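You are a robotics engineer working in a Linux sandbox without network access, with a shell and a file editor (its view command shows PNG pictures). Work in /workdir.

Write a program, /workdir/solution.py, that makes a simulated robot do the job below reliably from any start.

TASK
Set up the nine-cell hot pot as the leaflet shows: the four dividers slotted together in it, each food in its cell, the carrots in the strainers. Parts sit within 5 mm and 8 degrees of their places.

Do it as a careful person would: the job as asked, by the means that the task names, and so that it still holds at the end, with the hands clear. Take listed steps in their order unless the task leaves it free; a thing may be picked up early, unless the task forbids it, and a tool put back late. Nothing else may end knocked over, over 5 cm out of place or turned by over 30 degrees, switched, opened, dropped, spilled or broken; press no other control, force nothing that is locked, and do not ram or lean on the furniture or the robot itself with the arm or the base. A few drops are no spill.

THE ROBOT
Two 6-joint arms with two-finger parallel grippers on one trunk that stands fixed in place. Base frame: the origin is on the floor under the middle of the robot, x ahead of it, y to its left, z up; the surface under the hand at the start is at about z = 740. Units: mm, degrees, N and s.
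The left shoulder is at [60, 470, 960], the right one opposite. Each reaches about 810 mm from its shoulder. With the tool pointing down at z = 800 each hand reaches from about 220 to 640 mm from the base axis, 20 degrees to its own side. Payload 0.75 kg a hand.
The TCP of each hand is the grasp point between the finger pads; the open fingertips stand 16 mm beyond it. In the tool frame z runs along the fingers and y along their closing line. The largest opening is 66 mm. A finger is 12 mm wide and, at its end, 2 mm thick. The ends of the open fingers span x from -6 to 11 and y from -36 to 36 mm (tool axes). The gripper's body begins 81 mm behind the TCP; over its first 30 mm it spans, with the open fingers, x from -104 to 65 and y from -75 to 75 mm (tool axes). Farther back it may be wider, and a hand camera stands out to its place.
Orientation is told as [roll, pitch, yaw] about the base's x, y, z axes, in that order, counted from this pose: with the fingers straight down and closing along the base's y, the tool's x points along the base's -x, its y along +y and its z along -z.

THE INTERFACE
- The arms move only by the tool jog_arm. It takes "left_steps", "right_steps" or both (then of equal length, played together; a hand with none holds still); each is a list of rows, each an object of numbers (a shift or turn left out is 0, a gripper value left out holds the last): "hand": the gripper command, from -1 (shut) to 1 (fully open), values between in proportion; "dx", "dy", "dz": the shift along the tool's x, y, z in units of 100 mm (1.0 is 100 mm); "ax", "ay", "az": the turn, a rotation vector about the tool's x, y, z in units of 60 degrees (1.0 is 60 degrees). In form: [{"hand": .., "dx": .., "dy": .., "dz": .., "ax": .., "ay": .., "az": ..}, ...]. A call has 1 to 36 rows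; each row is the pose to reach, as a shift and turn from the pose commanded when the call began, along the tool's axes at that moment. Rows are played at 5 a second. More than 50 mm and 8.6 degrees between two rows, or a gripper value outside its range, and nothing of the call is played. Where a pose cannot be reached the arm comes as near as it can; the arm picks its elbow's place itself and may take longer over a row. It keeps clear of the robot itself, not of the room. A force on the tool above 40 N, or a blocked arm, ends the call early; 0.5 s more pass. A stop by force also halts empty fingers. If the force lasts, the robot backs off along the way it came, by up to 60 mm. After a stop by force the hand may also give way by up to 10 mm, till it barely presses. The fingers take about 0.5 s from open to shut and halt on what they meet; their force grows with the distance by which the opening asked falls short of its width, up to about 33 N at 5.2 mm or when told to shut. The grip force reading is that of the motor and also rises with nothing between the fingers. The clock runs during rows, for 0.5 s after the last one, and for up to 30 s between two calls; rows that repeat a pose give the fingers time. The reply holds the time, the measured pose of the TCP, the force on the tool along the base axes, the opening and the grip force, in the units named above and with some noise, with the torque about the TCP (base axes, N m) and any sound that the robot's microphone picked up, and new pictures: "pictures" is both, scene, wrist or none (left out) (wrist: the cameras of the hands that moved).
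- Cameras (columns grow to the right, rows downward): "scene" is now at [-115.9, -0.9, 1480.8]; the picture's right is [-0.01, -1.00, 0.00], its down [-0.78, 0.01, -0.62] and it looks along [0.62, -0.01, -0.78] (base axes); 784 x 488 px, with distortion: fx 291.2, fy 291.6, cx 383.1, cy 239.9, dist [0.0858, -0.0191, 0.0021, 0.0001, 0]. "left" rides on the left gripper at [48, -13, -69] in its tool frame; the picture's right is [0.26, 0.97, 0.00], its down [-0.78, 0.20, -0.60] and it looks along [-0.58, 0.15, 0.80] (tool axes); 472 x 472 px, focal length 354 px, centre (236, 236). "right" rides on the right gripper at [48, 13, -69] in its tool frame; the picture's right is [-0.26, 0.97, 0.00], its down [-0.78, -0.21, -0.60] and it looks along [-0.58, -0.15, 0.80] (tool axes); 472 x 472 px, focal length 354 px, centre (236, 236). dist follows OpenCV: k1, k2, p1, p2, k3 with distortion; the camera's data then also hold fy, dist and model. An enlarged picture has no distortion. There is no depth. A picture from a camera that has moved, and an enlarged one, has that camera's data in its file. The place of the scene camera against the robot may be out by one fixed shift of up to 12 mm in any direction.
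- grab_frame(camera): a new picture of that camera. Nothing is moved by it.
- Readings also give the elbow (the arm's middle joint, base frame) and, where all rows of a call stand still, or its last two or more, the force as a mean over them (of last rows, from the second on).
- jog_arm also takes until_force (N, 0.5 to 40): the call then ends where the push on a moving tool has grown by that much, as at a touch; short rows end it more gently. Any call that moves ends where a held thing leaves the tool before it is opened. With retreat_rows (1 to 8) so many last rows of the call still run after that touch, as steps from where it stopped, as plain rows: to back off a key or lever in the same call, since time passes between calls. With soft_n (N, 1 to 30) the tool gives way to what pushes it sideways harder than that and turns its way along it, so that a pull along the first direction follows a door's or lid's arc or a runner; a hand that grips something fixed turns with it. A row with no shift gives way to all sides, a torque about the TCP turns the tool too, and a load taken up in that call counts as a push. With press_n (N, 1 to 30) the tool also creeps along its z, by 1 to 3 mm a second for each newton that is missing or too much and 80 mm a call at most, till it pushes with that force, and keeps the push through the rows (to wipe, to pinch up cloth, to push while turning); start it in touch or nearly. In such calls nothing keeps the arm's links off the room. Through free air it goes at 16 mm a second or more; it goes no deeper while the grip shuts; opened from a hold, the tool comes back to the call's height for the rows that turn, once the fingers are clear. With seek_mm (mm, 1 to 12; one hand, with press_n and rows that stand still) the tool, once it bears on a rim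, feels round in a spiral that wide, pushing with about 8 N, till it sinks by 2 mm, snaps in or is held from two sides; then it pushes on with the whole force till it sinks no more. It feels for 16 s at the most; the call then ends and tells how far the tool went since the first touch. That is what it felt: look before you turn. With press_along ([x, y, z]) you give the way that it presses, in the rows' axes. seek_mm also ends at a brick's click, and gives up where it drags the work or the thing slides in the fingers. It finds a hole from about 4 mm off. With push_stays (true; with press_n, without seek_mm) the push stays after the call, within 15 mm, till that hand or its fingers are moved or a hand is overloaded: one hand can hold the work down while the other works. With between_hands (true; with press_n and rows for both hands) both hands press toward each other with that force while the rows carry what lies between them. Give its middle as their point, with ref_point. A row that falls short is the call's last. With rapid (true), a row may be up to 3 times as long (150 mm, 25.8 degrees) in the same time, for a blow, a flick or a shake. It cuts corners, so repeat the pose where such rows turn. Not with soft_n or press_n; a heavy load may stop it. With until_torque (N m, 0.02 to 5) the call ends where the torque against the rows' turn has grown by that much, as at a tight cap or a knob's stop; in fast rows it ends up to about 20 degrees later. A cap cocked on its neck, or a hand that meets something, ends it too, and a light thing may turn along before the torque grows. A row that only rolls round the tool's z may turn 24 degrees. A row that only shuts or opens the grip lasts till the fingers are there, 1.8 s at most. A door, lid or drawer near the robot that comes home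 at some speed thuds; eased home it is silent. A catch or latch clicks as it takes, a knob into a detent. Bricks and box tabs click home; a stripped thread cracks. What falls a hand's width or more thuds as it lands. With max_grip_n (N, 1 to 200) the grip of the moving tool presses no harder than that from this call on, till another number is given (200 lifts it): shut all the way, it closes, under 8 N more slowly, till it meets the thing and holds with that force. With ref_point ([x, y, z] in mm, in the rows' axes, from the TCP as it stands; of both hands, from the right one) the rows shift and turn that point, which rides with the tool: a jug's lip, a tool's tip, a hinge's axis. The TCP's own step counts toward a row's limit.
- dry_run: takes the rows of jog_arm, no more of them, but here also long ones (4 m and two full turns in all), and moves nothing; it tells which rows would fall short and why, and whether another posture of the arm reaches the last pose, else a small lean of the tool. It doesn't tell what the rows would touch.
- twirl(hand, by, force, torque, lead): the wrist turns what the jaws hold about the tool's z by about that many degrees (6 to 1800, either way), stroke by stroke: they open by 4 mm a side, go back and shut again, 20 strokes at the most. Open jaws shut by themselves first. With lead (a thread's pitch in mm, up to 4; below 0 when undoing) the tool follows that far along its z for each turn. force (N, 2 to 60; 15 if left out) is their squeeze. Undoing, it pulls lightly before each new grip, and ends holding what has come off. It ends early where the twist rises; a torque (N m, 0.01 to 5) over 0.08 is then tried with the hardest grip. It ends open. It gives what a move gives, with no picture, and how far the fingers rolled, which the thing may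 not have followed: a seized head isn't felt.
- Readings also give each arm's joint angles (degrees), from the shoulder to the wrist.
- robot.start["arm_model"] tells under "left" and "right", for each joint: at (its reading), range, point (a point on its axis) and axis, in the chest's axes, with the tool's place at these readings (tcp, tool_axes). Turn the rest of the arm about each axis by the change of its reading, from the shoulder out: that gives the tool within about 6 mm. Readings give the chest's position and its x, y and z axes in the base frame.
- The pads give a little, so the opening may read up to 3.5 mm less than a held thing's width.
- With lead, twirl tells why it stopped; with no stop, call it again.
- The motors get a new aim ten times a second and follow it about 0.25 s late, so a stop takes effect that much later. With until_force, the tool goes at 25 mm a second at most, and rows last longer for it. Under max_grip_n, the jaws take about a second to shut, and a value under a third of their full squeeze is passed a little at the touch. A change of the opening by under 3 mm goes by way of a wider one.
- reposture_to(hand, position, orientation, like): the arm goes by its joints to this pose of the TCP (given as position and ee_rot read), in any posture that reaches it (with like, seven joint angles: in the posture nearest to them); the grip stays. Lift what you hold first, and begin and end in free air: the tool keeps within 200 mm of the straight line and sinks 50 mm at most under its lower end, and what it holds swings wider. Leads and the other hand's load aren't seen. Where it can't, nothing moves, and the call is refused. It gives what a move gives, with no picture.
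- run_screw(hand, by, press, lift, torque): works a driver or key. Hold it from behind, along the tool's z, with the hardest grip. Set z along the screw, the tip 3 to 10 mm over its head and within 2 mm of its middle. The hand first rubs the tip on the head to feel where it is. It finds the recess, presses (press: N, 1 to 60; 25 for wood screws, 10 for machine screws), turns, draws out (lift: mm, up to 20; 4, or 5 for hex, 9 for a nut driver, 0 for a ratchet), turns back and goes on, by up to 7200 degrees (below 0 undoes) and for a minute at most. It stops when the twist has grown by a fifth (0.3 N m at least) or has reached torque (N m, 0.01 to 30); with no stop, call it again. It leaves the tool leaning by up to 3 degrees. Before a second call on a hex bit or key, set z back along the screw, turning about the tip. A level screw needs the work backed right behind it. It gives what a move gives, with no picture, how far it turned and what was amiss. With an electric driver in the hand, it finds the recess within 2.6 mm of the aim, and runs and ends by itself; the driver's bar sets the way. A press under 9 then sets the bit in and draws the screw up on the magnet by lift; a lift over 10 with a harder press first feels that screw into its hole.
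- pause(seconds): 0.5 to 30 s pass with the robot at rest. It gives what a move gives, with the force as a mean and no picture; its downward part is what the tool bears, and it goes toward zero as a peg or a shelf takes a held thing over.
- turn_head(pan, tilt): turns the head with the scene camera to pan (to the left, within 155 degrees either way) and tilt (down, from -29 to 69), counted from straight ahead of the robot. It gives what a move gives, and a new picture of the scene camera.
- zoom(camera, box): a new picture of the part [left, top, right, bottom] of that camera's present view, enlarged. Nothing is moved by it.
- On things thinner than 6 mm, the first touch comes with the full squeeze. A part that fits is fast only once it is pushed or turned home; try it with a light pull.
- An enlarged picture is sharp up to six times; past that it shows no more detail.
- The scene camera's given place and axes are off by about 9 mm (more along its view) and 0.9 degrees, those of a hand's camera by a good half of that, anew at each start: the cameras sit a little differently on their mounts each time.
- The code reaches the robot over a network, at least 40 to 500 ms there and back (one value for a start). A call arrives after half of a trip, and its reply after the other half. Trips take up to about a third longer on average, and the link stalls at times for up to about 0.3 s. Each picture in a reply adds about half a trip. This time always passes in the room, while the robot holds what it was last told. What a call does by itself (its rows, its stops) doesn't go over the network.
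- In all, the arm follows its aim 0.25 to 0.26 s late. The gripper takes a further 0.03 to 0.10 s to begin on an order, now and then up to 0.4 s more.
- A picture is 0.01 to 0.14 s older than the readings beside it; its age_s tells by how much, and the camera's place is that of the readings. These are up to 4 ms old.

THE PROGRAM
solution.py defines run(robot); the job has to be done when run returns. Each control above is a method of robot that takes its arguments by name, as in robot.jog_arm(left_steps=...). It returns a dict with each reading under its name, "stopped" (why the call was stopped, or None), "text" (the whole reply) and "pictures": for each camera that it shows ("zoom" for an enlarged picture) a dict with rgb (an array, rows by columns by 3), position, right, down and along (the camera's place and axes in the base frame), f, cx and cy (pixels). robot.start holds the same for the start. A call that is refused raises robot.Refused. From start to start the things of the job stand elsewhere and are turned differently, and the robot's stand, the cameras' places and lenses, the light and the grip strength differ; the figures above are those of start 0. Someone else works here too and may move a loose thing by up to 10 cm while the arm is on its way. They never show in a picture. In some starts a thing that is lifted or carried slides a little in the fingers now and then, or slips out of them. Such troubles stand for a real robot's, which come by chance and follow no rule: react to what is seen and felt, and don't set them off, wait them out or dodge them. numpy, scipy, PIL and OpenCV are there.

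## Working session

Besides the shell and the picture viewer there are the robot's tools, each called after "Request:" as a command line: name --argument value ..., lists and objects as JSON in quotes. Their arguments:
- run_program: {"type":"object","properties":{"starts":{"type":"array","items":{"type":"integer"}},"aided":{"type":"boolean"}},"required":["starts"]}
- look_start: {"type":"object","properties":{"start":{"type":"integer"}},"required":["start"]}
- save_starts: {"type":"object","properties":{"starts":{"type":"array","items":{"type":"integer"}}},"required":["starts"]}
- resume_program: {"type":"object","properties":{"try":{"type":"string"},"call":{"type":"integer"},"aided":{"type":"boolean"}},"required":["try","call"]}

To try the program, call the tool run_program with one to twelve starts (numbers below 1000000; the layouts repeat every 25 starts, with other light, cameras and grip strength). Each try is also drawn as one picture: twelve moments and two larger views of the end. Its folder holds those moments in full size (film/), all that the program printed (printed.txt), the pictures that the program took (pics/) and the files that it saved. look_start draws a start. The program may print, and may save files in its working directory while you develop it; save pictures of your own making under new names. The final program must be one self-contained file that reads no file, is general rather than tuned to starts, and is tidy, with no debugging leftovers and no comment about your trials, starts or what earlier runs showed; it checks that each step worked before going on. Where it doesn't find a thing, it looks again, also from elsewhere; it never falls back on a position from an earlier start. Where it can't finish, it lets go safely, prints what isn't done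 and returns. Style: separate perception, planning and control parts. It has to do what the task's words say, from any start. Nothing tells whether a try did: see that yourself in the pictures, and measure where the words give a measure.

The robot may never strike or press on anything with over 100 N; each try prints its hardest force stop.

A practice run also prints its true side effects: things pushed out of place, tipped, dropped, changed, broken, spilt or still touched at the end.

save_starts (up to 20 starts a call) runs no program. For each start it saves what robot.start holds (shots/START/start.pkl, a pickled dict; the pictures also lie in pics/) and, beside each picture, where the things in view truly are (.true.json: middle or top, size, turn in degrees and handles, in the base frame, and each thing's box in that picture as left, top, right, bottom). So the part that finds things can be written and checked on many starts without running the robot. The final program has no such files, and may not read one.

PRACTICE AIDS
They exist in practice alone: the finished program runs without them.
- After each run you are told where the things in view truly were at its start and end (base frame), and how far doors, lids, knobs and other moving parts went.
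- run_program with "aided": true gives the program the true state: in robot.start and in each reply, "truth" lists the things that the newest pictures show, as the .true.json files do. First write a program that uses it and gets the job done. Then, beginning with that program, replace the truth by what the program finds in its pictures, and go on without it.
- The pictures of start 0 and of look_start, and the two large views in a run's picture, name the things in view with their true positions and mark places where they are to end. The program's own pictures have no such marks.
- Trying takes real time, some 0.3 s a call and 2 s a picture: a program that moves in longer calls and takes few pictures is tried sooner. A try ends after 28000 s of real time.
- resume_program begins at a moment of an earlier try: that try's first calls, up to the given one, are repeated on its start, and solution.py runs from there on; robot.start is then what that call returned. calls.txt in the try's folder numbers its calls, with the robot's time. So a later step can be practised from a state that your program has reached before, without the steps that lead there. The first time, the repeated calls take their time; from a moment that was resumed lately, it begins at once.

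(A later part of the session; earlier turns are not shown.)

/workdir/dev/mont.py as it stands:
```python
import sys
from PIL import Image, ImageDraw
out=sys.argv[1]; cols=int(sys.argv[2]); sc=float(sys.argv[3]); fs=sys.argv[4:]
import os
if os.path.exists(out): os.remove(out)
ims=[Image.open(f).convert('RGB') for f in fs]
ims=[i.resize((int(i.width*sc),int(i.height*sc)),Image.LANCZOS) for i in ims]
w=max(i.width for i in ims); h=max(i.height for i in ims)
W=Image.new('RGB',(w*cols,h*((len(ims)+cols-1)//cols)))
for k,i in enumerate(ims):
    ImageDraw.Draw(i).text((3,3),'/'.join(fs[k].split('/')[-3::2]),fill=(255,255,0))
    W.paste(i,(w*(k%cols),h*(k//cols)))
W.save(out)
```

Request:
run_program --starts '[71,72,73,74,75,76,77,78,79,80,81,82]'

```text
start 71: the program ran to its end; ended at 884 s after 371 calls; force stops 0; side effects: none; picture: runs/036_start71/film.png
truly, at the start (base frame, mm): square pot middle [573.0, 34.0, 772.0], turned -90.0 degrees; slotted divider middle [516.0, 356.0, 777.0], turned -12.0 degrees; slotted divider middle [502.0, 288.0, 777.0], turned -12.0 degrees; slotted divider middle [509.0, 322.0, 777.0], turned -12.0 degrees; slotted divider middle [495.0, 254.0, 777.0], turned -12.0 degrees; strainer middle [685.0, -203.0, 790.0], turned -102.0 degrees; strainer middle [708.0, -323.0, 790.0], turned -101.0 degrees; corn round middle [450.0, -184.0, 756.0], turned -104.0 degrees; corn round middle [506.0, -333.0, 756.0], turned -94.0 degrees; tofu cube middle [520.0, -192.0, 761.0], turned -98.0 degrees; tofu cube middle [584.0, -270.0, 761.0], turned -90.0 degrees; shiitake mushroom middle [442.0, -255.0, 756.0], turned -102.0 degrees; shiitake mushroom middle [576.0, -340.0, 756.0], turned -88.0 degrees;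 carrot round middle [435.0, -325.0, 756.0], turned -100.0 degrees; carrot round middle [591.0, -199.0, 756.0], turned -92.0 degrees; soup base block middle [513.0, -262.0, 757.0], turned -96.0 degrees
truly, at the end (base frame, mm): square pot middle [569.0, 34.0, 772.0], turned -90.0 degrees; slotted divider middle [607.0, 34.0, 771.0], turned -90.0 degrees; slotted divider middle [531.0, 35.0, 771.0], turned -90.0 degrees; slotted divider middle [568.0, -3.0, 771.0], turned -1.0 degrees; slotted divider middle [568.0, 72.0, 771.0], turned -1.0 degrees; strainer middle [568.0, 114.0, 794.0], turned 90.0 degrees; strainer middle [568.0, -44.0, 794.0], turned -91.0 degrees; corn round middle [646.0, 109.0, 756.0], turned -99.0 degrees; corn round middle [493.0, -41.0, 756.0], turned -88.0 degrees; tofu cube middle [492.0, 34.0, 761.0], turned -90.0 degrees; tofu cube middle [645.0, 34.0, 761.0], turned -90.0 degrees; shiitake mushroom middle [493.0, 111.0, 756.0], turned -90.0 degrees; shiitake mushroom middle [645.0, -43.0, 756.0], turned -91.0 degrees; carrot round middle [568.0, -41.0, 760.0], turned -94.0 degrees; carrot round middle [570.0, 108.0, 760.0], turned -69.0 degrees; soup base block middle [569.0, 34.0, 757.0], turned -91.0 degrees
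Looking again, as the strainer is not where it was.
The hot pot is set up.

start 72: the program ran to its end; ended at 805 s after 350 calls; force stops 0; side effects: none; picture: runs/036_start72/film.png
truly, at the start (base frame, mm): square pot middle [546.0, 25.0, 772.0], turned -90.0 degrees; slotted divider middle [492.0, 341.0, 777.0], turned 11.0 degrees; slotted divider middle [505.0, 273.0, 777.0], turned 11.0 degrees; slotted divider middle [499.0, 307.0, 777.0], turned 11.0 degrees; slotted divider middle [512.0, 238.0, 777.0], turned 11.0 degrees; strainer middle [621.0, -200.0, 790.0], turned -80.0 degrees; strainer middle [668.0, -336.0, 790.0], turned -112.0 degrees; corn round middle [388.0, -187.0, 756.0], turned -100.0 degrees; corn round middle [455.0, -332.0, 756.0], turned -90.0 degrees; tofu cube middle [459.0, -190.0, 761.0], turned -94.0 degrees; tofu cube middle [528.0, -263.0, 761.0], turned -86.0 degrees; shiitake mushroom middle [386.0, -258.0, 756.0], turned -98.0 degrees; shiitake mushroom middle [526.0, -334.0, 756.0], turned -84.0 degrees; carrot round middle [384.0, -329.0, 756.0], turned -96.0 degrees; carrot round middle [530.0, -192.0, 756.0], turned -88.0 degrees; soup base block middle [457.0, -261.0, 757.0], turned -92.0 degrees
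truly, at the end (base frame, mm): square pot middle [542.0, 26.0, 772.0], turned -90.0 degrees; slotted divider middle [579.0, 26.0, 771.0], turned -90.0 degrees; slotted divider middle [504.0, 26.0, 771.0], turned -90.0 degrees; slotted divider middle [541.0, -12.0, 771.0], turned 0.0 degrees; slotted divider middle [542.0, 64.0, 771.0], turned 0.0 degrees; strainer middle [542.0, 103.0, 794.0], turned 90.0 degrees; strainer middle [542.0, -54.0, 794.0], turned -91.0 degrees; corn round middle [466.0, -50.0, 756.0], turned -98.0 degrees; corn round middle [619.0, 100.0, 756.0], turned -89.0 degrees; tofu cube middle [465.0, 25.0, 761.0], turned -90.0 degrees; tofu cube middle [618.0, 26.0, 761.0], turned -90.0 degrees; shiitake mushroom middle [465.0, 103.0, 756.0], turned -1.0 degrees; shiitake mushroom middle [619.0, -50.0, 756.0], turned -90.0 degrees; carrot round middle [541.0, -50.0, 760.0], turned -95.0 degrees; carrot round middle [544.0, 102.0, 760.0], turned -87.0 degrees; soup base block middle [541.0, 26.0, 757.0], turned -91.0 degrees
Looking again, as the strainer is not where it was.
The hot pot is set up.

start 73: the program ran to its end; ended at 866 s after 372 calls; force stops 0; side effects: none; picture: runs/036_start73/film.png
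truly, at the start (base frame, mm): square pot middle [572.0, 27.0, 772.0], turned -84.0 degrees; slotted divider middle [521.0, 359.0, 777.0], turned -8.0 degrees; slotted divider middle [512.0, 290.0, 777.0], turned -8.0 degrees; slotted divider middle [516.0, 325.0, 777.0], turned -8.0 degrees; slotted divider middle [507.0, 255.0, 777.0], turned -8.0 degrees; strainer middle [674.0, -196.0, 790.0], turned -95.0 degrees; strainer middle [703.0, -288.0, 790.0], turned -106.0 degrees; corn round middle [428.0, -203.0, 756.0], turned -93.0 degrees; corn round middle [512.0, -338.0, 756.0], turned -83.0 degrees; tofu cube middle [498.0, -196.0, 761.0], turned -87.0 degrees; tofu cube middle [576.0, -260.0, 761.0], turned -79.0 degrees; shiitake mushroom middle [434.0, -274.0, 756.0], turned -91.0 degrees; shiitake mushroom middle [582.0, -331.0, 756.0], turned -77.0 degrees; carrot round middle [441.0, -345.0, 756.0], turned -89.0 degrees; carrot round middle [569.0, -190.0, 756.0], turned -81.0 degrees; soup base block middle [505.0, -267.0, 757.0], turned -85.0 degrees
truly, at the end (base frame, mm): square pot middle [568.0, 26.0, 772.0], turned -85.0 degrees; slotted divider middle [605.0, 30.0, 771.0], turned -85.0 degrees; slotted divider middle [529.0, 22.0, 771.0], turned -84.0 degrees; slotted divider middle [571.0, -11.0, 771.0], turned 6.0 degrees; slotted divider middle [563.0, 63.0, 771.0], turned 6.0 degrees; strainer middle [559.0, 104.0, 794.0], turned 96.0 degrees; strainer middle [576.0, -51.0, 794.0], turned -84.0 degrees; corn round middle [636.0, 110.0, 756.0], turned -93.0 degrees; corn round middle [500.0, -56.0, 756.0], turned -83.0 degrees; tofu cube middle [492.0, 19.0, 761.0], turned -84.0 degrees; tofu cube middle [643.0, 34.0, 761.0], turned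 -85.0 degrees; shiitake mushroom middle [486.0, 94.0, 756.0], turned -85.0 degrees; shiitake mushroom middle [650.0, -43.0, 756.0], turned -85.0 degrees; carrot round middle [575.0, -51.0, 760.0], turned -88.0 degrees; carrot round middle [564.0, 103.0, 760.0], turned -81.0 degrees; soup base block middle [569.0, 26.0, 757.0], turned -84.0 degrees
Looking again, as the upper divider does not stand where it was left.
The hot pot is set up.

start 74: the program ran to its end; ended at 851 s after 373 calls; force stops 0; side effects: none; picture: runs/036_start74/film.png
truly, at the start (base frame, mm): square pot middle [571.0, 26.0, 772.0], turned -88.0 degrees; slotted divider middle [592.0, 329.0, 777.0], turned -6.0 degrees; slotted divider middle [584.0, 260.0, 777.0], turned -6.0 degrees; slotted divider middle [588.0, 295.0, 777.0], turned -6.0 degrees; slotted divider middle [581.0, 225.0, 777.0], turned -6.0 degrees; strainer middle [648.0, -181.0, 790.0], turned -68.0 degrees; strainer middle [673.0, -301.0, 790.0], turned -122.0 degrees; corn round middle [396.0, -192.0, 756.0], turned -94.0 degrees; corn round middle [478.0, -328.0, 756.0], turned -84.0 degrees; tofu cube middle [467.0, -187.0, 761.0], turned -88.0 degrees; tofu cube middle [543.0, -252.0, 761.0], turned -80.0 degrees; shiitake mushroom middle [402.0, -263.0, 756.0], turned -92.0 degrees; shiitake mushroom middle [549.0, -323.0, 756.0], turned -78.0 degrees; carrot round middle [407.0, -334.0, 756.0], turned -90.0 degrees; carrot round middle [538.0, -181.0, 756.0], turned -82.0 degrees; soup base block middle [472.0, -257.0, 757.0], turned -86.0 degrees
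truly, at the end (base frame, mm): square pot middle [568.0, 25.0, 772.0], turned -89.0 degrees; slotted divider middle [606.0, 26.0, 771.0], turned -89.0 degrees; slotted divider middle [530.0, 24.0, 771.0], turned -89.0 degrees; slotted divider middle [568.0, -14.0, 771.0], turned 2.0 degrees; slotted divider middle [567.0, 62.0, 771.0], turned 1.0 degrees; strainer middle [566.0, 103.0, 794.0], turned 91.0 degrees; strainer middle [570.0, -53.0, 794.0], turned -89.0 degrees; corn round middle [643.0, 104.0, 756.0], turned -96.0 degrees; corn round middle [493.0, -53.0, 756.0], turned -87.0 degrees; tofu cube middle [491.0, 23.0, 761.0], turned -88.0 degrees; tofu cube middle [644.0, 27.0, 761.0], turned -89.0 degrees; shiitake mushroom middle [490.0, 99.0, 756.0], turned -89.0 degrees; shiitake mushroom middle [646.0, -49.0, 756.0], turned -89.0 degrees; carrot round middle [570.0, -50.0, 760.0], turned -93.0 degrees; carrot round middle [566.0, 100.0, 760.0], turned -85.0 degrees; soup base block middle [568.0, 24.0, 757.0], turned -89.0 degrees
Looking again, as the upper divider does not stand where it was left.
Looking again, as the strainer is not where it was.
The hot pot is set up.

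start 75: the program ran to its end; ended at 1153 s after 449 calls; force stops 0; side effects: none; picture: runs/036_start75/film.png
truly, at the start (base frame, mm): square pot middle [532.0, 32.0, 772.0], turned -91.0 degrees; slotted divider middle [577.0, 346.0, 777.0], turned -13.0 degrees; slotted divider middle [560.0, 278.0, 777.0], turned -13.0 degrees; slotted divider middle [569.0, 312.0, 777.0], turned -13.0 degrees; slotted divider middle [552.0, 244.0, 777.0], turned -13.0 degrees; strainer middle [691.0, -205.0, 790.0], turned -84.0 degrees; strainer middle [687.0, -310.0, 790.0], turned -66.0 degrees; corn round middle [429.0, -176.0, 756.0], turned -101.0 degrees; corn round middle [492.0, -321.0, 756.0], turned -91.0 degrees; tofu cube middle [499.0, -180.0, 761.0], turned -95.0 degrees; tofu cube middle [567.0, -254.0, 761.0], turned -87.0 degrees; shiitake mushroom middle [425.0, -247.0, 756.0], turned -99.0 degrees; shiitake mushroom middle [563.0, -325.0, 756.0], turned -85.0 degrees; carrot round middle [421.0, -318.0, 756.0], turned -97.0 degrees; carrot round middle [570.0, -183.0, 756.0], turned -89.0 degrees; soup base block middle [496.0, -250.0, 757.0], turned -93.0 degrees
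truly, at the end (base frame, mm): square pot middle [527.0, 31.0, 772.0], turned -91.0 degrees; slotted divider middle [564.0, 30.0, 771.0], turned -91.0 degrees; slotted divider middle [489.0, 32.0, 771.0], turned -91.0 degrees; slotted divider middle [527.0, -8.0, 771.0], turned 177.0 degrees; slotted divider middle [527.0, 69.0, 771.0], turned -3.0 degrees; strainer middle [526.0, -46.0, 794.0], turned -90.0 degrees; strainer middle [527.0, 108.0, 794.0], turned 89.0 degrees; corn round middle [605.0, 107.0, 756.0], turned -99.0 degrees; corn round middle [449.0, -43.0, 756.0], turned -88.0 degrees; tofu cube middle [450.0, 32.0, 761.0], turned -90.0 degrees; tofu cube middle [602.0, 32.0, 761.0], turned -90.0 degrees; shiitake mushroom middle [454.0, 109.0, 756.0], turned -91.0 degrees; shiitake mushroom middle [601.0, -47.0, 756.0], turned -90.0 degrees; carrot round middle [526.0, -47.0, 760.0], turned -95.0 degrees; carrot round middle [528.0, 107.0, 760.0], turned -87.0 degrees; soup base block middle [526.0, 31.0, 757.0], turned -91.0 degrees
Looking again, as the upper divider does not go down.
Looking again, as the move was stopped: stopped in row 14 (left hand): the held thing left the tool; the commanded pose is now the measured one.
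Looking again, as the move was stopped: stopped in row 11 (right hand): the held thing left the tool; the commanded pose is now the measured one.
The hot pot is set up.

start 76: the program ran to its end; ended at 888 s after 357 calls; force stops 0; side effects: none; picture: runs/036_start76/film.png
truly, at the start (base frame, mm): square pot middle [573.0, 27.0, 772.0], turned -85.0 degrees; slotted divider middle [518.0, 352.0, 777.0], turned 28.0 degrees; slotted divider middle [551.0, 290.0, 777.0], turned 28.0 degrees; slotted divider middle [535.0, 321.0, 777.0], turned 28.0 degrees; slotted divider middle [568.0, 260.0, 777.0], turned 28.0 degrees; strainer middle [671.0, -199.0, 790.0], turned -94.0 degrees; strainer middle [674.0, -336.0, 790.0], turned -63.0 degrees; corn round middle [421.0, -187.0, 756.0], turned -101.0 degrees; corn round middle [486.0, -332.0, 756.0], turned -91.0 degrees; tofu cube middle [492.0, -190.0, 761.0], turned -95.0 degrees; tofu cube middle [560.0, -264.0, 761.0], turned -87.0 degrees; shiitake mushroom middle [418.0, -258.0, 756.0], turned -99.0 degrees; shiitake mushroom middle [557.0, -335.0, 756.0], turned -85.0 degrees; carrot round middle [415.0, -329.0, 756.0], turned -97.0 degrees; carrot round middle [563.0, -194.0, 756.0], turned -89.0 degrees; soup base block middle [489.0, -261.0, 757.0], turned -93.0 degrees
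truly, at the end (base frame, mm): square pot middle [567.0, 26.0, 772.0], turned -85.0 degrees; slotted divider middle [604.0, 30.0, 771.0], turned -85.0 degrees; slotted divider middle [529.0, 24.0, 771.0], turned -85.0 degrees; slotted divider middle [569.0, -11.0, 771.0], turned 5.0 degrees; slotted divider middle [563.0, 65.0, 771.0], turned 5.0 degrees; strainer middle [575.0, -50.0, 794.0], turned -85.0 degrees; strainer middle [560.0, 104.0, 794.0], turned 96.0 degrees; corn round middle [636.0, 108.0, 756.0], turned -94.0 degrees; corn round middle [499.0, -55.0, 756.0], turned -83.0 degrees; tofu cube middle [642.0, 32.0, 761.0], turned -85.0 degrees; tofu cube middle [492.0, 20.0, 761.0], turned -85.0 degrees; shiitake mushroom middle [485.0, 94.0, 756.0], turned -85.0 degrees; shiitake mushroom middle [650.0, -43.0, 756.0], turned -85.0 degrees; carrot round middle [576.0, -48.0, 760.0], turned -90.0 degrees; carrot round middle [560.0, 102.0, 760.0], turned -62.0 degrees; soup base block middle [567.0, 27.0, 757.0], turned -85.0 degrees
Looking again, as the move was stopped: stopped in row 6 (right hand): the held thing left the tool; the commanded pose is now the measured one.
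The hot pot is set up.

start 77: the program ran to its end; ended at 1033 s after 438 calls; force stops 0; side effects: none; picture: runs/036_start77/film.png
truly, at the start (base frame, mm): square pot middle [534.0, 21.0, 772.0], turned -90.0 degrees; slotted divider middle [517.0, 349.0, 777.0], turned -26.0 degrees; slotted divider middle [487.0, 285.0, 777.0], turned -26.0 degrees; slotted divider middle [502.0, 317.0, 777.0], turned -26.0 degrees; slotted divider middle [472.0, 254.0, 777.0], turned -26.0 degrees; strainer middle [701.0, -202.0, 790.0], turned -103.0 degrees; strainer middle [703.0, -319.0, 790.0], turned -96.0 degrees; corn round middle [460.0, -179.0, 756.0], turned -98.0 degrees; corn round middle [530.0, -321.0, 756.0], turned -88.0 degrees; tofu cube middle [531.0, -179.0, 761.0], turned -92.0 degrees; tofu cube middle [602.0, -250.0, 761.0], turned -84.0 degrees; shiitake mushroom middle [460.0, -250.0, 756.0], turned -96.0 degrees; shiitake mushroom middle [601.0, -321.0, 756.0], turned -82.0 degrees; carrot round middle [459.0, -321.0, 756.0], turned -94.0 degrees; carrot round middle [602.0, -179.0, 756.0], turned -86.0 degrees; soup base block middle [531.0, -250.0, 757.0], turned -90.0 degrees
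truly, at the end (base frame, mm): square pot middle [529.0, 19.0, 772.0], turned -90.0 degrees; slotted divider middle [491.0, 20.0, 771.0], turned -90.0 degrees; slotted divider middle [566.0, 20.0, 771.0], turned 90.0 degrees; slotted divider middle [528.0, 58.0, 771.0], turned -1.0 degrees; slotted divider middle [529.0, -18.0, 771.0], turned 0.0 degrees; strainer middle [529.0, -59.0, 794.0], turned -90.0 degrees; strainer middle [529.0, 98.0, 794.0], turned 90.0 degrees; corn round middle [606.0, 95.0, 756.0], turned -99.0 degrees; corn round middle [453.0, -56.0, 756.0], turned -80.0 degrees; tofu cube middle [605.0, 20.0, 761.0], turned -90.0 degrees; tofu cube middle [453.0, 19.0, 761.0], turned -90.0 degrees; shiitake mushroom middle [454.0, 97.0, 756.0], turned -90.0 degrees; shiitake mushroom middle [607.0, -56.0, 756.0], turned -92.0 degrees; carrot round middle [530.0, -55.0, 760.0], turned -94.0 degrees; carrot round middle [530.0, 95.0, 760.0], turned -72.0 degrees; soup base block middle [529.0, 20.0, 757.0], turned -90.0 degrees
Looking again, as the lower divider does not go down.
Looking again, as the move was stopped: stopped in row 9 (left hand): the held thing left the tool; the commanded pose is now the measured one.
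Looking again, as the strainer cannot be set down as it is held.
The hot pot is set up.

start 78: the program ran to its end; ended at 833 s after 346 calls; force stops 0; side effects: none; picture: runs/036_start78/film.png
truly, at the start (base frame, mm): square pot middle [529.0, 23.0, 772.0], turned -85.0 degrees; slotted divider middle [560.0, 338.0, 777.0], turned -1.0 degrees; slotted divider middle [559.0, 268.0, 777.0], turned -1.0 degrees; slotted divider middle [559.0, 303.0, 777.0], turned -1.0 degrees; slotted divider middle [558.0, 233.0, 777.0], turned -1.0 degrees; strainer middle [731.0, -190.0, 790.0], turned -104.0 degrees; strainer middle [658.0, -331.0, 790.0], turned -99.0 degrees; corn round middle [413.0, -204.0, 756.0], turned -95.0 degrees; corn round middle [492.0, -342.0, 756.0], turned -85.0 degrees; tofu cube middle [484.0, -200.0, 761.0], turned -89.0 degrees; tofu cube middle [559.0, -267.0, 761.0], turned -81.0 degrees; shiitake mushroom middle [417.0, -275.0, 756.0], turned -93.0 degrees; shiitake mushroom middle [563.0, -338.0, 756.0], turned -79.0 degrees; carrot round middle [422.0, -346.0, 756.0], turned -91.0 degrees; carrot round middle [555.0, -196.0, 756.0], turned -83.0 degrees; soup base block middle [488.0, -271.0, 757.0], turned -87.0 degrees
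truly, at the end (base frame, mm): square pot middle [524.0, 23.0, 772.0], turned -85.0 degrees; slotted divider middle [562.0, 26.0, 771.0], turned -85.0 degrees; slotted divider middle [486.0, 20.0, 771.0], turned -85.0 degrees; slotted divider middle [527.0, -15.0, 771.0], turned 5.0 degrees; slotted divider middle [520.0, 61.0, 771.0], turned 3.0 degrees; strainer middle [532.0, -54.0, 794.0], turned -85.0 degrees; strainer middle [516.0, 101.0, 794.0], turned 96.0 degrees; corn round middle [593.0, 105.0, 756.0], turned -94.0 degrees; corn round middle [456.0, -60.0, 756.0], turned -83.0 degrees; tofu cube middle [448.0, 15.0, 761.0], turned -84.0 degrees; tofu cube middle [600.0, 30.0, 761.0], turned -84.0 degrees; shiitake mushroom middle [441.0, 91.0, 756.0], turned -84.0 degrees; shiitake mushroom middle [608.0, -45.0, 756.0], turned -85.0 degrees; carrot round middle [531.0, -52.0, 760.0], turned -89.0 degrees; carrot round middle [517.0, 99.0, 760.0], turned -81.0 degrees; soup base block middle [524.0, 22.0, 757.0], turned -85.0 degrees
The hot pot is set up.

start 79: the program ran to its end; ended at 952 s after 389 calls; force stops 0; side effects: none; picture: runs/036_start79/film.png
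truly, at the start (base frame, mm): square pot middle [539.0, 28.0, 772.0], turned -90.0 degrees; slotted divider middle [591.0, 344.0, 777.0], turned -6.0 degrees; slotted divider middle [584.0, 274.0, 777.0], turned -6.0 degrees; slotted divider middle [588.0, 309.0, 777.0], turned -6.0 degrees; slotted divider middle [581.0, 239.0, 777.0], turned -6.0 degrees; strainer middle [699.0, -195.0, 790.0], turned -87.0 degrees; strainer middle [693.0, -320.0, 790.0], turned -87.0 degrees; corn round middle [422.0, -188.0, 756.0], turned -100.0 degrees; corn round middle [487.0, -332.0, 756.0], turned -90.0 degrees; tofu cube middle [493.0, -191.0, 761.0], turned -94.0 degrees; tofu cube middle [561.0, -264.0, 761.0], turned -86.0 degrees; shiitake mushroom middle [419.0, -259.0, 756.0], turned -98.0 degrees; shiitake mushroom middle [558.0, -335.0, 756.0], turned -84.0 degrees; carrot round middle [416.0, -329.0, 756.0], turned -96.0 degrees; carrot round middle [564.0, -193.0, 756.0], turned -88.0 degrees; soup base block middle [490.0, -261.0, 757.0], turned -92.0 degrees
truly, at the end (base frame, mm): square pot middle [534.0, 27.0, 772.0], turned -90.0 degrees; slotted divider middle [572.0, 25.0, 771.0], turned -90.0 degrees; slotted divider middle [496.0, 28.0, 771.0], turned -90.0 degrees; slotted divider middle [533.0, -12.0, 771.0], turned -3.0 degrees; slotted divider middle [533.0, 65.0, 771.0], turned 0.0 degrees; strainer middle [535.0, -51.0, 794.0], turned -90.0 degrees; strainer middle [534.0, 104.0, 794.0], turned 89.0 degrees; corn round middle [611.0, 103.0, 756.0], turned -99.0 degrees; corn round middle [458.0, -48.0, 756.0], turned -88.0 degrees; tofu cube middle [610.0, 27.0, 761.0], turned -90.0 degrees; tofu cube middle [458.0, 26.0, 761.0], turned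 -90.0 degrees; shiitake mushroom middle [459.0, 103.0, 756.0], turned -90.0 degrees; shiitake mushroom middle [611.0, -49.0, 756.0], turned -90.0 degrees; carrot round middle [534.0, -49.0, 760.0], turned -95.0 degrees; carrot round middle [535.0, 104.0, 760.0], turned -87.0 degrees; soup base block middle [534.0, 27.0, 757.0], turned -90.0 degrees
The hot pot is set up.

start 80: the program ran to its end; ended at 883 s after 362 calls; force stops 0; side effects: none; picture: runs/036_start80/film.png
truly, at the start (base frame, mm): square pot middle [514.0, 22.0, 772.0], turned -93.0 degrees; slotted divider middle [550.0, 346.0, 777.0], turned -13.0 degrees; slotted divider middle [534.0, 277.0, 777.0], turned -13.0 degrees; slotted divider middle [542.0, 312.0, 777.0], turned -13.0 degrees; slotted divider middle [527.0, 243.0, 777.0], turned -13.0 degrees; strainer middle [713.0, -197.0, 790.0], turned -84.0 degrees; strainer middle [727.0, -312.0, 790.0], turned -61.0 degrees; corn round middle [431.0, -185.0, 756.0], turned -97.0 degrees; corn round middle [505.0, -326.0, 756.0], turned -87.0 degrees; tofu cube middle [502.0, -184.0, 761.0], turned -91.0 degrees; tofu cube middle [574.0, -253.0, 761.0], turned -83.0 degrees; shiitake mushroom middle [432.0, -256.0, 756.0], turned -95.0 degrees; shiitake mushroom middle [576.0, -324.0, 756.0], turned -81.0 degrees; carrot round middle [434.0, -327.0, 756.0], turned -93.0 degrees; carrot round middle [573.0, -182.0, 756.0], turned -85.0 degrees; soup base block middle [503.0, -255.0, 757.0], turned -89.0 degrees
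truly, at the end (base frame, mm): 
The hot pot is set up.

start 81: the program ran to its end; ended at 1028 s after 366 calls; force stops 0; side effects: none; picture: runs/036_start81/film.png
truly, at the start (base frame, mm): square pot middle [540.0, 21.0, 772.0], turned -89.0 degrees; slotted divider middle [409.0, 335.0, 777.0], turned 25.0 degrees; slotted divider middle [439.0, 271.0, 777.0], turned 25.0 degrees; slotted divider middle [424.0, 303.0, 777.0], turned 25.0 degrees; slotted divider middle [454.0, 240.0, 777.0], turned 25.0 degrees; strainer middle [712.0, -203.0, 790.0], turned -64.0 degrees; strainer middle [734.0, -302.0, 790.0], turned -89.0 degrees; corn round middle [452.0, -202.0, 756.0], turned -99.0 degrees; corn round middle [520.0, -345.0, 756.0], turned -89.0 degrees; tofu cube middle [523.0, -203.0, 761.0], turned -93.0 degrees; tofu cube middle [593.0, -276.0, 761.0], turned -85.0 degrees; shiitake mushroom middle [451.0, -273.0, 756.0], turned -97.0 degrees; shiitake mushroom middle [591.0, -347.0, 756.0], turned -83.0 degrees; carrot round middle [449.0, -344.0, 756.0], turned -95.0 degrees; carrot round middle [594.0, -205.0, 756.0], turned -87.0 degrees; soup base block middle [522.0, -274.0, 757.0], turned -91.0 degrees
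truly, at the end (base frame, mm): square pot middle [535.0, 22.0, 772.0], turned -89.0 degrees; slotted divider middle [572.0, 23.0, 771.0], turned -89.0 degrees; slotted divider middle [497.0, 21.0, 771.0], turned -89.0 degrees; slotted divider middle [535.0, -16.0, 771.0], turned 1.0 degrees; slotted divider middle [534.0, 60.0, 771.0], turned 1.0 degrees; strainer middle [537.0, -58.0, 794.0], turned -89.0 degrees; strainer middle [534.0, 100.0, 794.0], turned 90.0 degrees; corn round middle [610.0, 98.0, 756.0], turned -97.0 degrees; corn round middle [461.0, -56.0, 756.0], turned -87.0 degrees; tofu cube middle [459.0, 20.0, 761.0], turned -90.0 degrees; tofu cube middle [609.0, 21.0, 761.0], turned -89.0 degrees; shiitake mushroom middle [458.0, 96.0, 756.0], turned -89.0 degrees; shiitake mushroom middle [612.0, -54.0, 756.0], turned -89.0 degrees; carrot round middle [535.0, -55.0, 760.0], turned -93.0 degrees; carrot round middle [533.0, 97.0, 760.0], turned -85.0 degrees; soup base block middle [535.0, 21.0, 757.0], turned -89.0 degrees
Looking again, as the lower divider is not in the fingers.
The hot pot is set up.

start 82: the program ran to its end; ended at 933 s after 365 calls; force stops 0; side effects: none; picture: runs/036_start82/film.png
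truly, at the start (base frame, mm): square pot middle [539.0, 27.0, 772.0], turned -89.0 degrees; slotted divider middle [541.0, 326.0, 777.0], turned -14.0 degrees; slotted divider middle [524.0, 258.0, 777.0], turned -14.0 degrees; slotted divider middle [533.0, 292.0, 777.0], turned -14.0 degrees; slotted divider middle [515.0, 224.0, 777.0], turned -14.0 degrees; strainer middle [692.0, -209.0, 790.0], turned -72.0 degrees; strainer middle [669.0, -343.0, 790.0], turned -93.0 degrees; corn round middle [421.0, -187.0, 756.0], turned -100.0 degrees; corn round middle [487.0, -332.0, 756.0], turned -90.0 degrees; tofu cube middle [492.0, -190.0, 761.0], turned -94.0 degrees; tofu cube middle [560.0, -264.0, 761.0], turned -86.0 degrees; shiitake mushroom middle [418.0, -258.0, 756.0], turned -98.0 degrees; shiitake mushroom middle [557.0, -335.0, 756.0], turned -84.0 degrees; carrot round middle [416.0, -329.0, 756.0], turned -96.0 degrees; carrot round middle [563.0, -193.0, 756.0], turned -88.0 degrees; soup base block middle [489.0, -261.0, 757.0], turned -92.0 degrees
truly, at the end (base frame, mm): square pot middle [534.0, 25.0, 772.0], turned -90.0 degrees; slotted divider middle [572.0, 25.0, 771.0], turned -90.0 degrees; slotted divider middle [496.0, 23.0, 771.0], turned -89.0 degrees; slotted divider middle [534.0, -13.0, 771.0], turned 1.0 degrees; slotted divider middle [534.0, 61.0, 771.0], turned 1.0 degrees; strainer middle [535.0, -52.0, 794.0], turned -89.0 degrees; strainer middle [533.0, 102.0, 794.0], turned 91.0 degrees; corn round middle [459.0, -51.0, 756.0], turned -97.0 degrees; corn round middle [610.0, 101.0, 756.0], turned -88.0 degrees; tofu cube middle [458.0, 24.0, 761.0], turned -90.0 degrees; tofu cube middle [610.0, 25.0, 761.0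], turned -90.0 degrees; shiitake mushroom middle [456.0, 100.0, 756.0], turned 0.0 degrees; shiitake mushroom middle [611.0, -49.0, 756.0], turned -90.0 degrees; carrot round middle [534.0, -53.0, 760.0], turned -94.0 degrees; carrot round middle [533.0, 101.0, 760.0], turned -70.0 degrees; soup base block middle [533.0, 23.0, 757.0], turned -90.0 degrees
The hot pot is set up.
```

```bash
cd /workdir; ls runs/036_start80 runs/036_start80/film; tail -5 runs/036_start80/calls.txt; cat runs/036_start80/printed.txt
cat > dev/measure.py <<'E'
import numpy as np
# pot x y yaw | 4 dividers (x y yaw) | 2 strainers (x y yaw) | corn xy x2 | tofu x y yaw x2 | mushroom xy x2 | carrot xy x2 | soup x y yaw
D={71:"569 34 -90|607 34 -90 531 35 -90 568 -3 -1 568 72 -1|568 114 90 568 -44 -91|646 109 493 -41|492 34 -90 645 34 -90|493 111 645 -43|568 -41 570 108|569 34 -91",
72:"542 26 -90|579 26 -90 504 26 -90 541 -12 0 542 64 0|542 103 90 542 -54 -91|466 -50 619 100|465 25 -90 618 26 -90|465 103 619 -50|541 -50 544 102|541 26 -91",
73:"568 26 -85|605 30 -85 529 22 -84 571 -11 6 563 63 6|559 104 96 576 -51 -84|636 110 500 -56|492 19 -84 643 34 -85|486 94 650 -43|575 -51 564 103|569 26 -84",
74:"568 25 -89|606 26 -89 530 24 -89 568 -14 2 567 62 1|566 103 91 570 -53 -89|643 104 493 -53|491 23 -88 644 27 -89|490 99 646 -49|570 -50 566 100|568 24 -89",
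75:"527 31 -91|564 30 -91 489 32 -91 527 -8 177 527 69 -3|526 -46 -90 527 108 89|605 107 449 -43|450 32 -90 602 32 -90|454 109 601 -47|526 -47 528 107|526 31 -91",
76:"567 26 -85|604 30 -85 529 24 -85 569 -11 5 563 65 5|575 -50 -85 560 104 96|636 108 499 -55|642 32 -85 492 20 -85|485 94 650 -43|576 -48 560 102|567 27 -85",
77:"529 19 -90|491 20 -90 566 20 90 528 58 -1 529 -18 0|529 -59 -90 529 98 90|606 95 453 -56|605 20 -90 453 19 -90|454 97 607 -56|530 -55 530 95|529 20 -90",
78:"524 23 -85|562 26 -85 486 20 -85 527 -15 5 520 61 3|532 -54 -85 516 101 96|593 105 456 -60|448 15 -84 600 30 -84|441 91 608 -45|531 -52 517 99|524 22 -85",
79:"534 27 -90|572 25 -90 496 28 -90 533 -12 -3 533 65 0|535 -51 -90 534 104 89|611 103 458 -48|610 27 -90 458 26 -90|459 103 611 -49|534 -49 535 104|534 27 -90",
81:"535 22 -89|572 23 -89 497 21 -89 535 -16 1 534 60 1|537 -58 -89 534 100 90|610 98 461 -56|459 20 -90 609 21 -89|458 96 612 -54|535 -55 533 97|535 21 -89",
82:"534 25 -90|572 25 -90 496 23 -89 534 -13 1 534 61 1|535 -52 -89 533 102 91|459 -51 610 101|458 24 -90 610 25 -90|456 100 611 -49|534 -53 533 101|533 23 -90"}
S=[('divider',180,[(38,0,90),(-38,0,90),(0,38,0),(0,-38,0)]),('strainer',360,[(0,78.5,90),(0,-78.5,-90)]),('corn',0,[(76,76),(-76,-76)]),('tofu',90,[(76,0,0),(-76,0,0)]),('mushroom',0,[(76,-76),(-76,76)]),('carrot',0,[(0,76),(0,-76)]),('soup',90,[(0,0,0)])]
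def measure(D):
  for s,t in D.items():
    G=[np.array(g.split(),float) for g in t.split('|')]; a=G[0][2]+90; out=[]
    for (name,per,seats),g in zip(S,G[1:]):
        g=g.reshape(len(seats),-1); z=((g[:,:2]-G[0][:2])@[1,1j])*np.exp(-1j*np.radians(a))
        for q in seats:
            e=np.abs(z-q[0]-1j*q[1]); k=e.argmin(); out.append((e[k],abs((g[k,2]-a-q[2]+per/2)%per-per/2) if per else 0,name))
    print(s,'worst %.1f mm (%s), %.0f deg'%(max(out)[0],max(out)[2],max(o[1] for o in out)))
if __name__=='__main__': measure(D)
E
python dev/measure.py
```

```text
runs/036_start80:
calls.txt
film
film.png
pics
printed.txt
solution.py

runs/036_start80/film:
00_0s.png
01_26s.png
02_91s.png
03_121s.png
04_158s.png
05_203s.png
06_281s.png
07_356s.png
08_446s.png
09_557s.png
10_775s.png
11_883s.png
358 877.0 s jog_arm
359 881.7 s jog_arm
360 881.9 s zoom
361 882.5 s zoom
362 882.9 s zoom
The hot pot is set up.
71 worst 2.2 mm (carrot), 1 deg
72 worst 2.2 mm (corn), 1 deg
73 worst 2.9 mm (carrot), 1 deg
74 worst 1.7 mm (corn), 1 deg
75 worst 2.5 mm (tofu), 2 deg
76 worst 2.9 mm (carrot), 1 deg
77 worst 2.2 mm (mushroom), 1 deg
78 worst 2.0 mm (mushroom), 2 deg
79 worst 2.0 mm (divider), 3 deg
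81 worst 3.1 mm (tofu), 1 deg
82 worst 2.2 mm (soup), 1 deg
```

View /workdir/runs/036_start80/film.png

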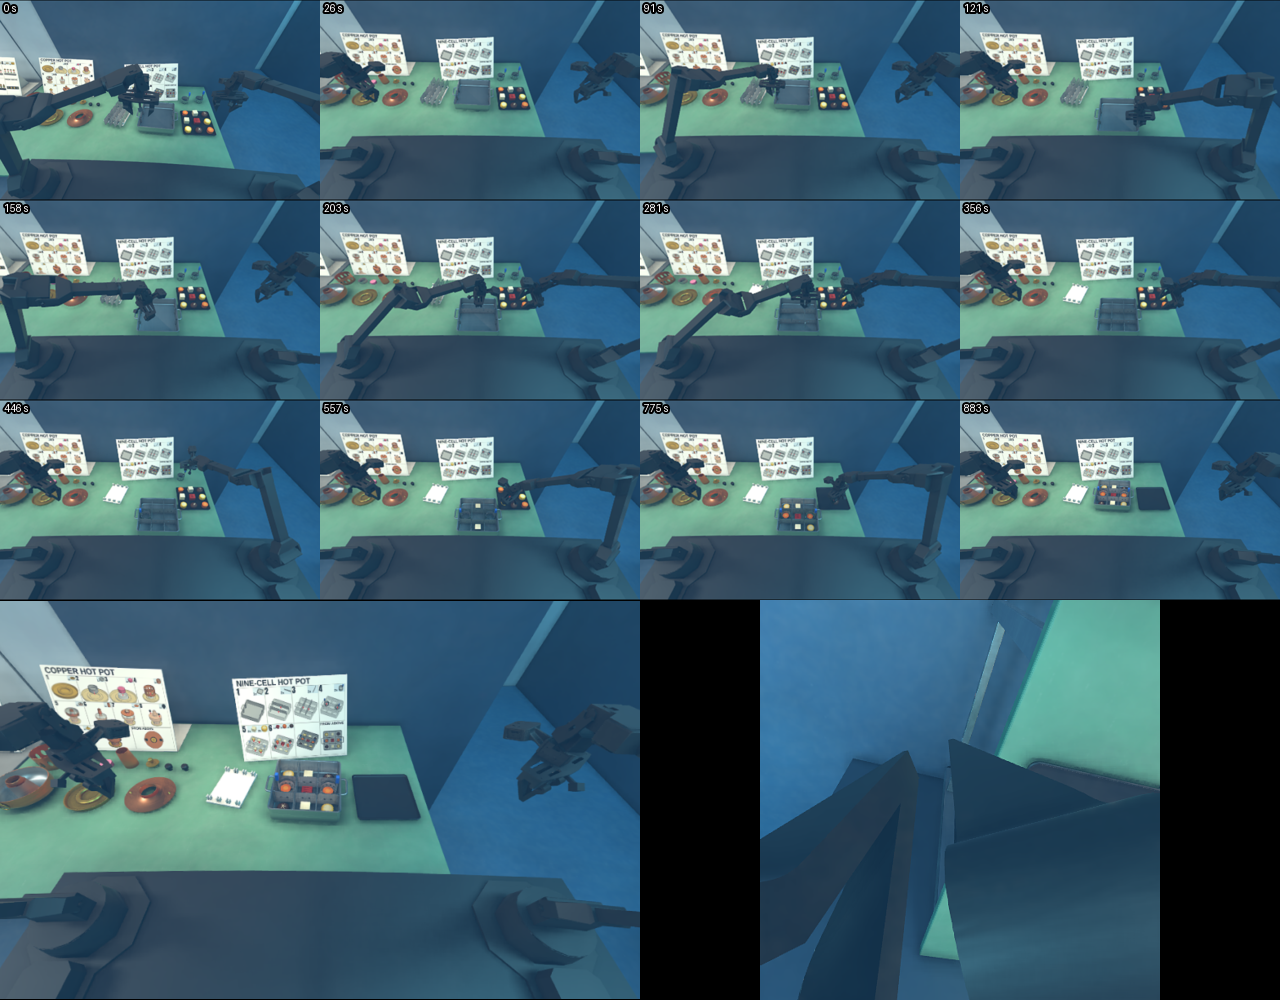

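```bash
cd /workdir; cmp solution.py final_v3.py && printf 'def run(robot):\n    robot.grab_frame(camera="scene")\n' > solution.py
```

```text
(no output)
```

Request:
resume_program --try "036_start80" --call 362

```text
start 80: the program ran to its end; ended at 883 s after 1 calls; force stops 0; side effects: none; picture: runs/037_start80/film.png
truly, at the start (base frame, mm): square pot middle [514.0, 22.0, 772.0], turned -93.0 degrees; slotted divider middle [550.0, 346.0, 777.0], turned -13.0 degrees; slotted divider middle [534.0, 277.0, 777.0], turned -13.0 degrees; slotted divider middle [542.0, 312.0, 777.0], turned -13.0 degrees; slotted divider middle [527.0, 243.0, 777.0], turned -13.0 degrees; strainer middle [713.0, -197.0, 790.0], turned -84.0 degrees; strainer middle [727.0, -312.0, 790.0], turned -61.0 degrees; corn round middle [431.0, -185.0, 756.0], turned -97.0 degrees; corn round middle [505.0, -326.0, 756.0], turned -87.0 degrees; tofu cube middle [502.0, -184.0, 761.0], turned -91.0 degrees; tofu cube middle [574.0, -253.0, 761.0], turned -83.0 degrees; shiitake mushroom middle [432.0, -256.0, 756.0], turned -95.0 degrees; shiitake mushroom middle [576.0, -324.0, 756.0], turned -81.0 degrees; carrot round middle [434.0, -327.0, 756.0], turned -93.0 degrees; carrot round middle [573.0, -182.0, 756.0], turned -85.0 degrees; soup base block middle [503.0, -255.0, 757.0], turned -89.0 degrees
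truly, at the end (base frame, mm):
```

```bash
cd /workdir; cp final_v3.py solution.py; cmp solution.py runs/036_start80/solution.py && echo restored
```

```text
restored
```

```bash
cd /workdir; printf 'def run(robot):\n    for pan, tilt in ((10, 60), (-15, 50), (15, 40)):\n        print([(t["name"], t["centre"], t["yaw"], t["tilt"]) for t in robot.turn_head(pan=pan, tilt=tilt).get("truth", [])][:2])\n' > solution.py; ls runs/036_start80/pics | tail -6; python dev/mont.py /tmp/m.png 1 1 $(ls runs/036_start80/pics/*zoom.png | tail -3 | head -1)
```

```text
407_zoom.json
407_zoom.png
408_zoom.json
408_zoom.png
409_zoom.json
409_zoom.png
```

Request:
resume_program --try "036_start80" --call 362 --aided true

```text
start 80: the program ran to its end; ended at 888 s after 3 calls; force stops 0; side effects: none; picture: runs/038_start80/film.png
truly, at the start (base frame, mm): square pot middle [514.0, 22.0, 772.0], turned -93.0 degrees; slotted divider middle [550.0, 346.0, 777.0], turned -13.0 degrees; slotted divider middle [534.0, 277.0, 777.0], turned -13.0 degrees; slotted divider middle [542.0, 312.0, 777.0], turned -13.0 degrees; slotted divider middle [527.0, 243.0, 777.0], turned -13.0 degrees; strainer middle [713.0, -197.0, 790.0], turned -84.0 degrees; strainer middle [727.0, -312.0, 790.0], turned -61.0 degrees; corn round middle [431.0, -185.0, 756.0], turned -97.0 degrees; corn round middle [505.0, -326.0, 756.0], turned -87.0 degrees; tofu cube middle [502.0, -184.0, 761.0], turned -91.0 degrees; tofu cube middle [574.0, -253.0, 761.0], turned -83.0 degrees; shiitake mushroom middle [432.0, -256.0, 756.0], turned -95.0 degrees; shiitake mushroom middle [576.0, -324.0, 756.0], turned -81.0 degrees; carrot round middle [434.0, -327.0, 756.0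], turned -93.0 degrees; carrot round middle [573.0, -182.0, 756.0], turned -85.0 degrees; soup base block middle [503.0, -255.0, 757.0], turned -89.0 degrees
truly, at the end (base frame, mm): 
[]
[]
[]
```

```bash
cd /workdir; cp final_v3.py solution.py; cmp solution.py runs/036_start80/solution.py && echo restored
```

```text
restored
```

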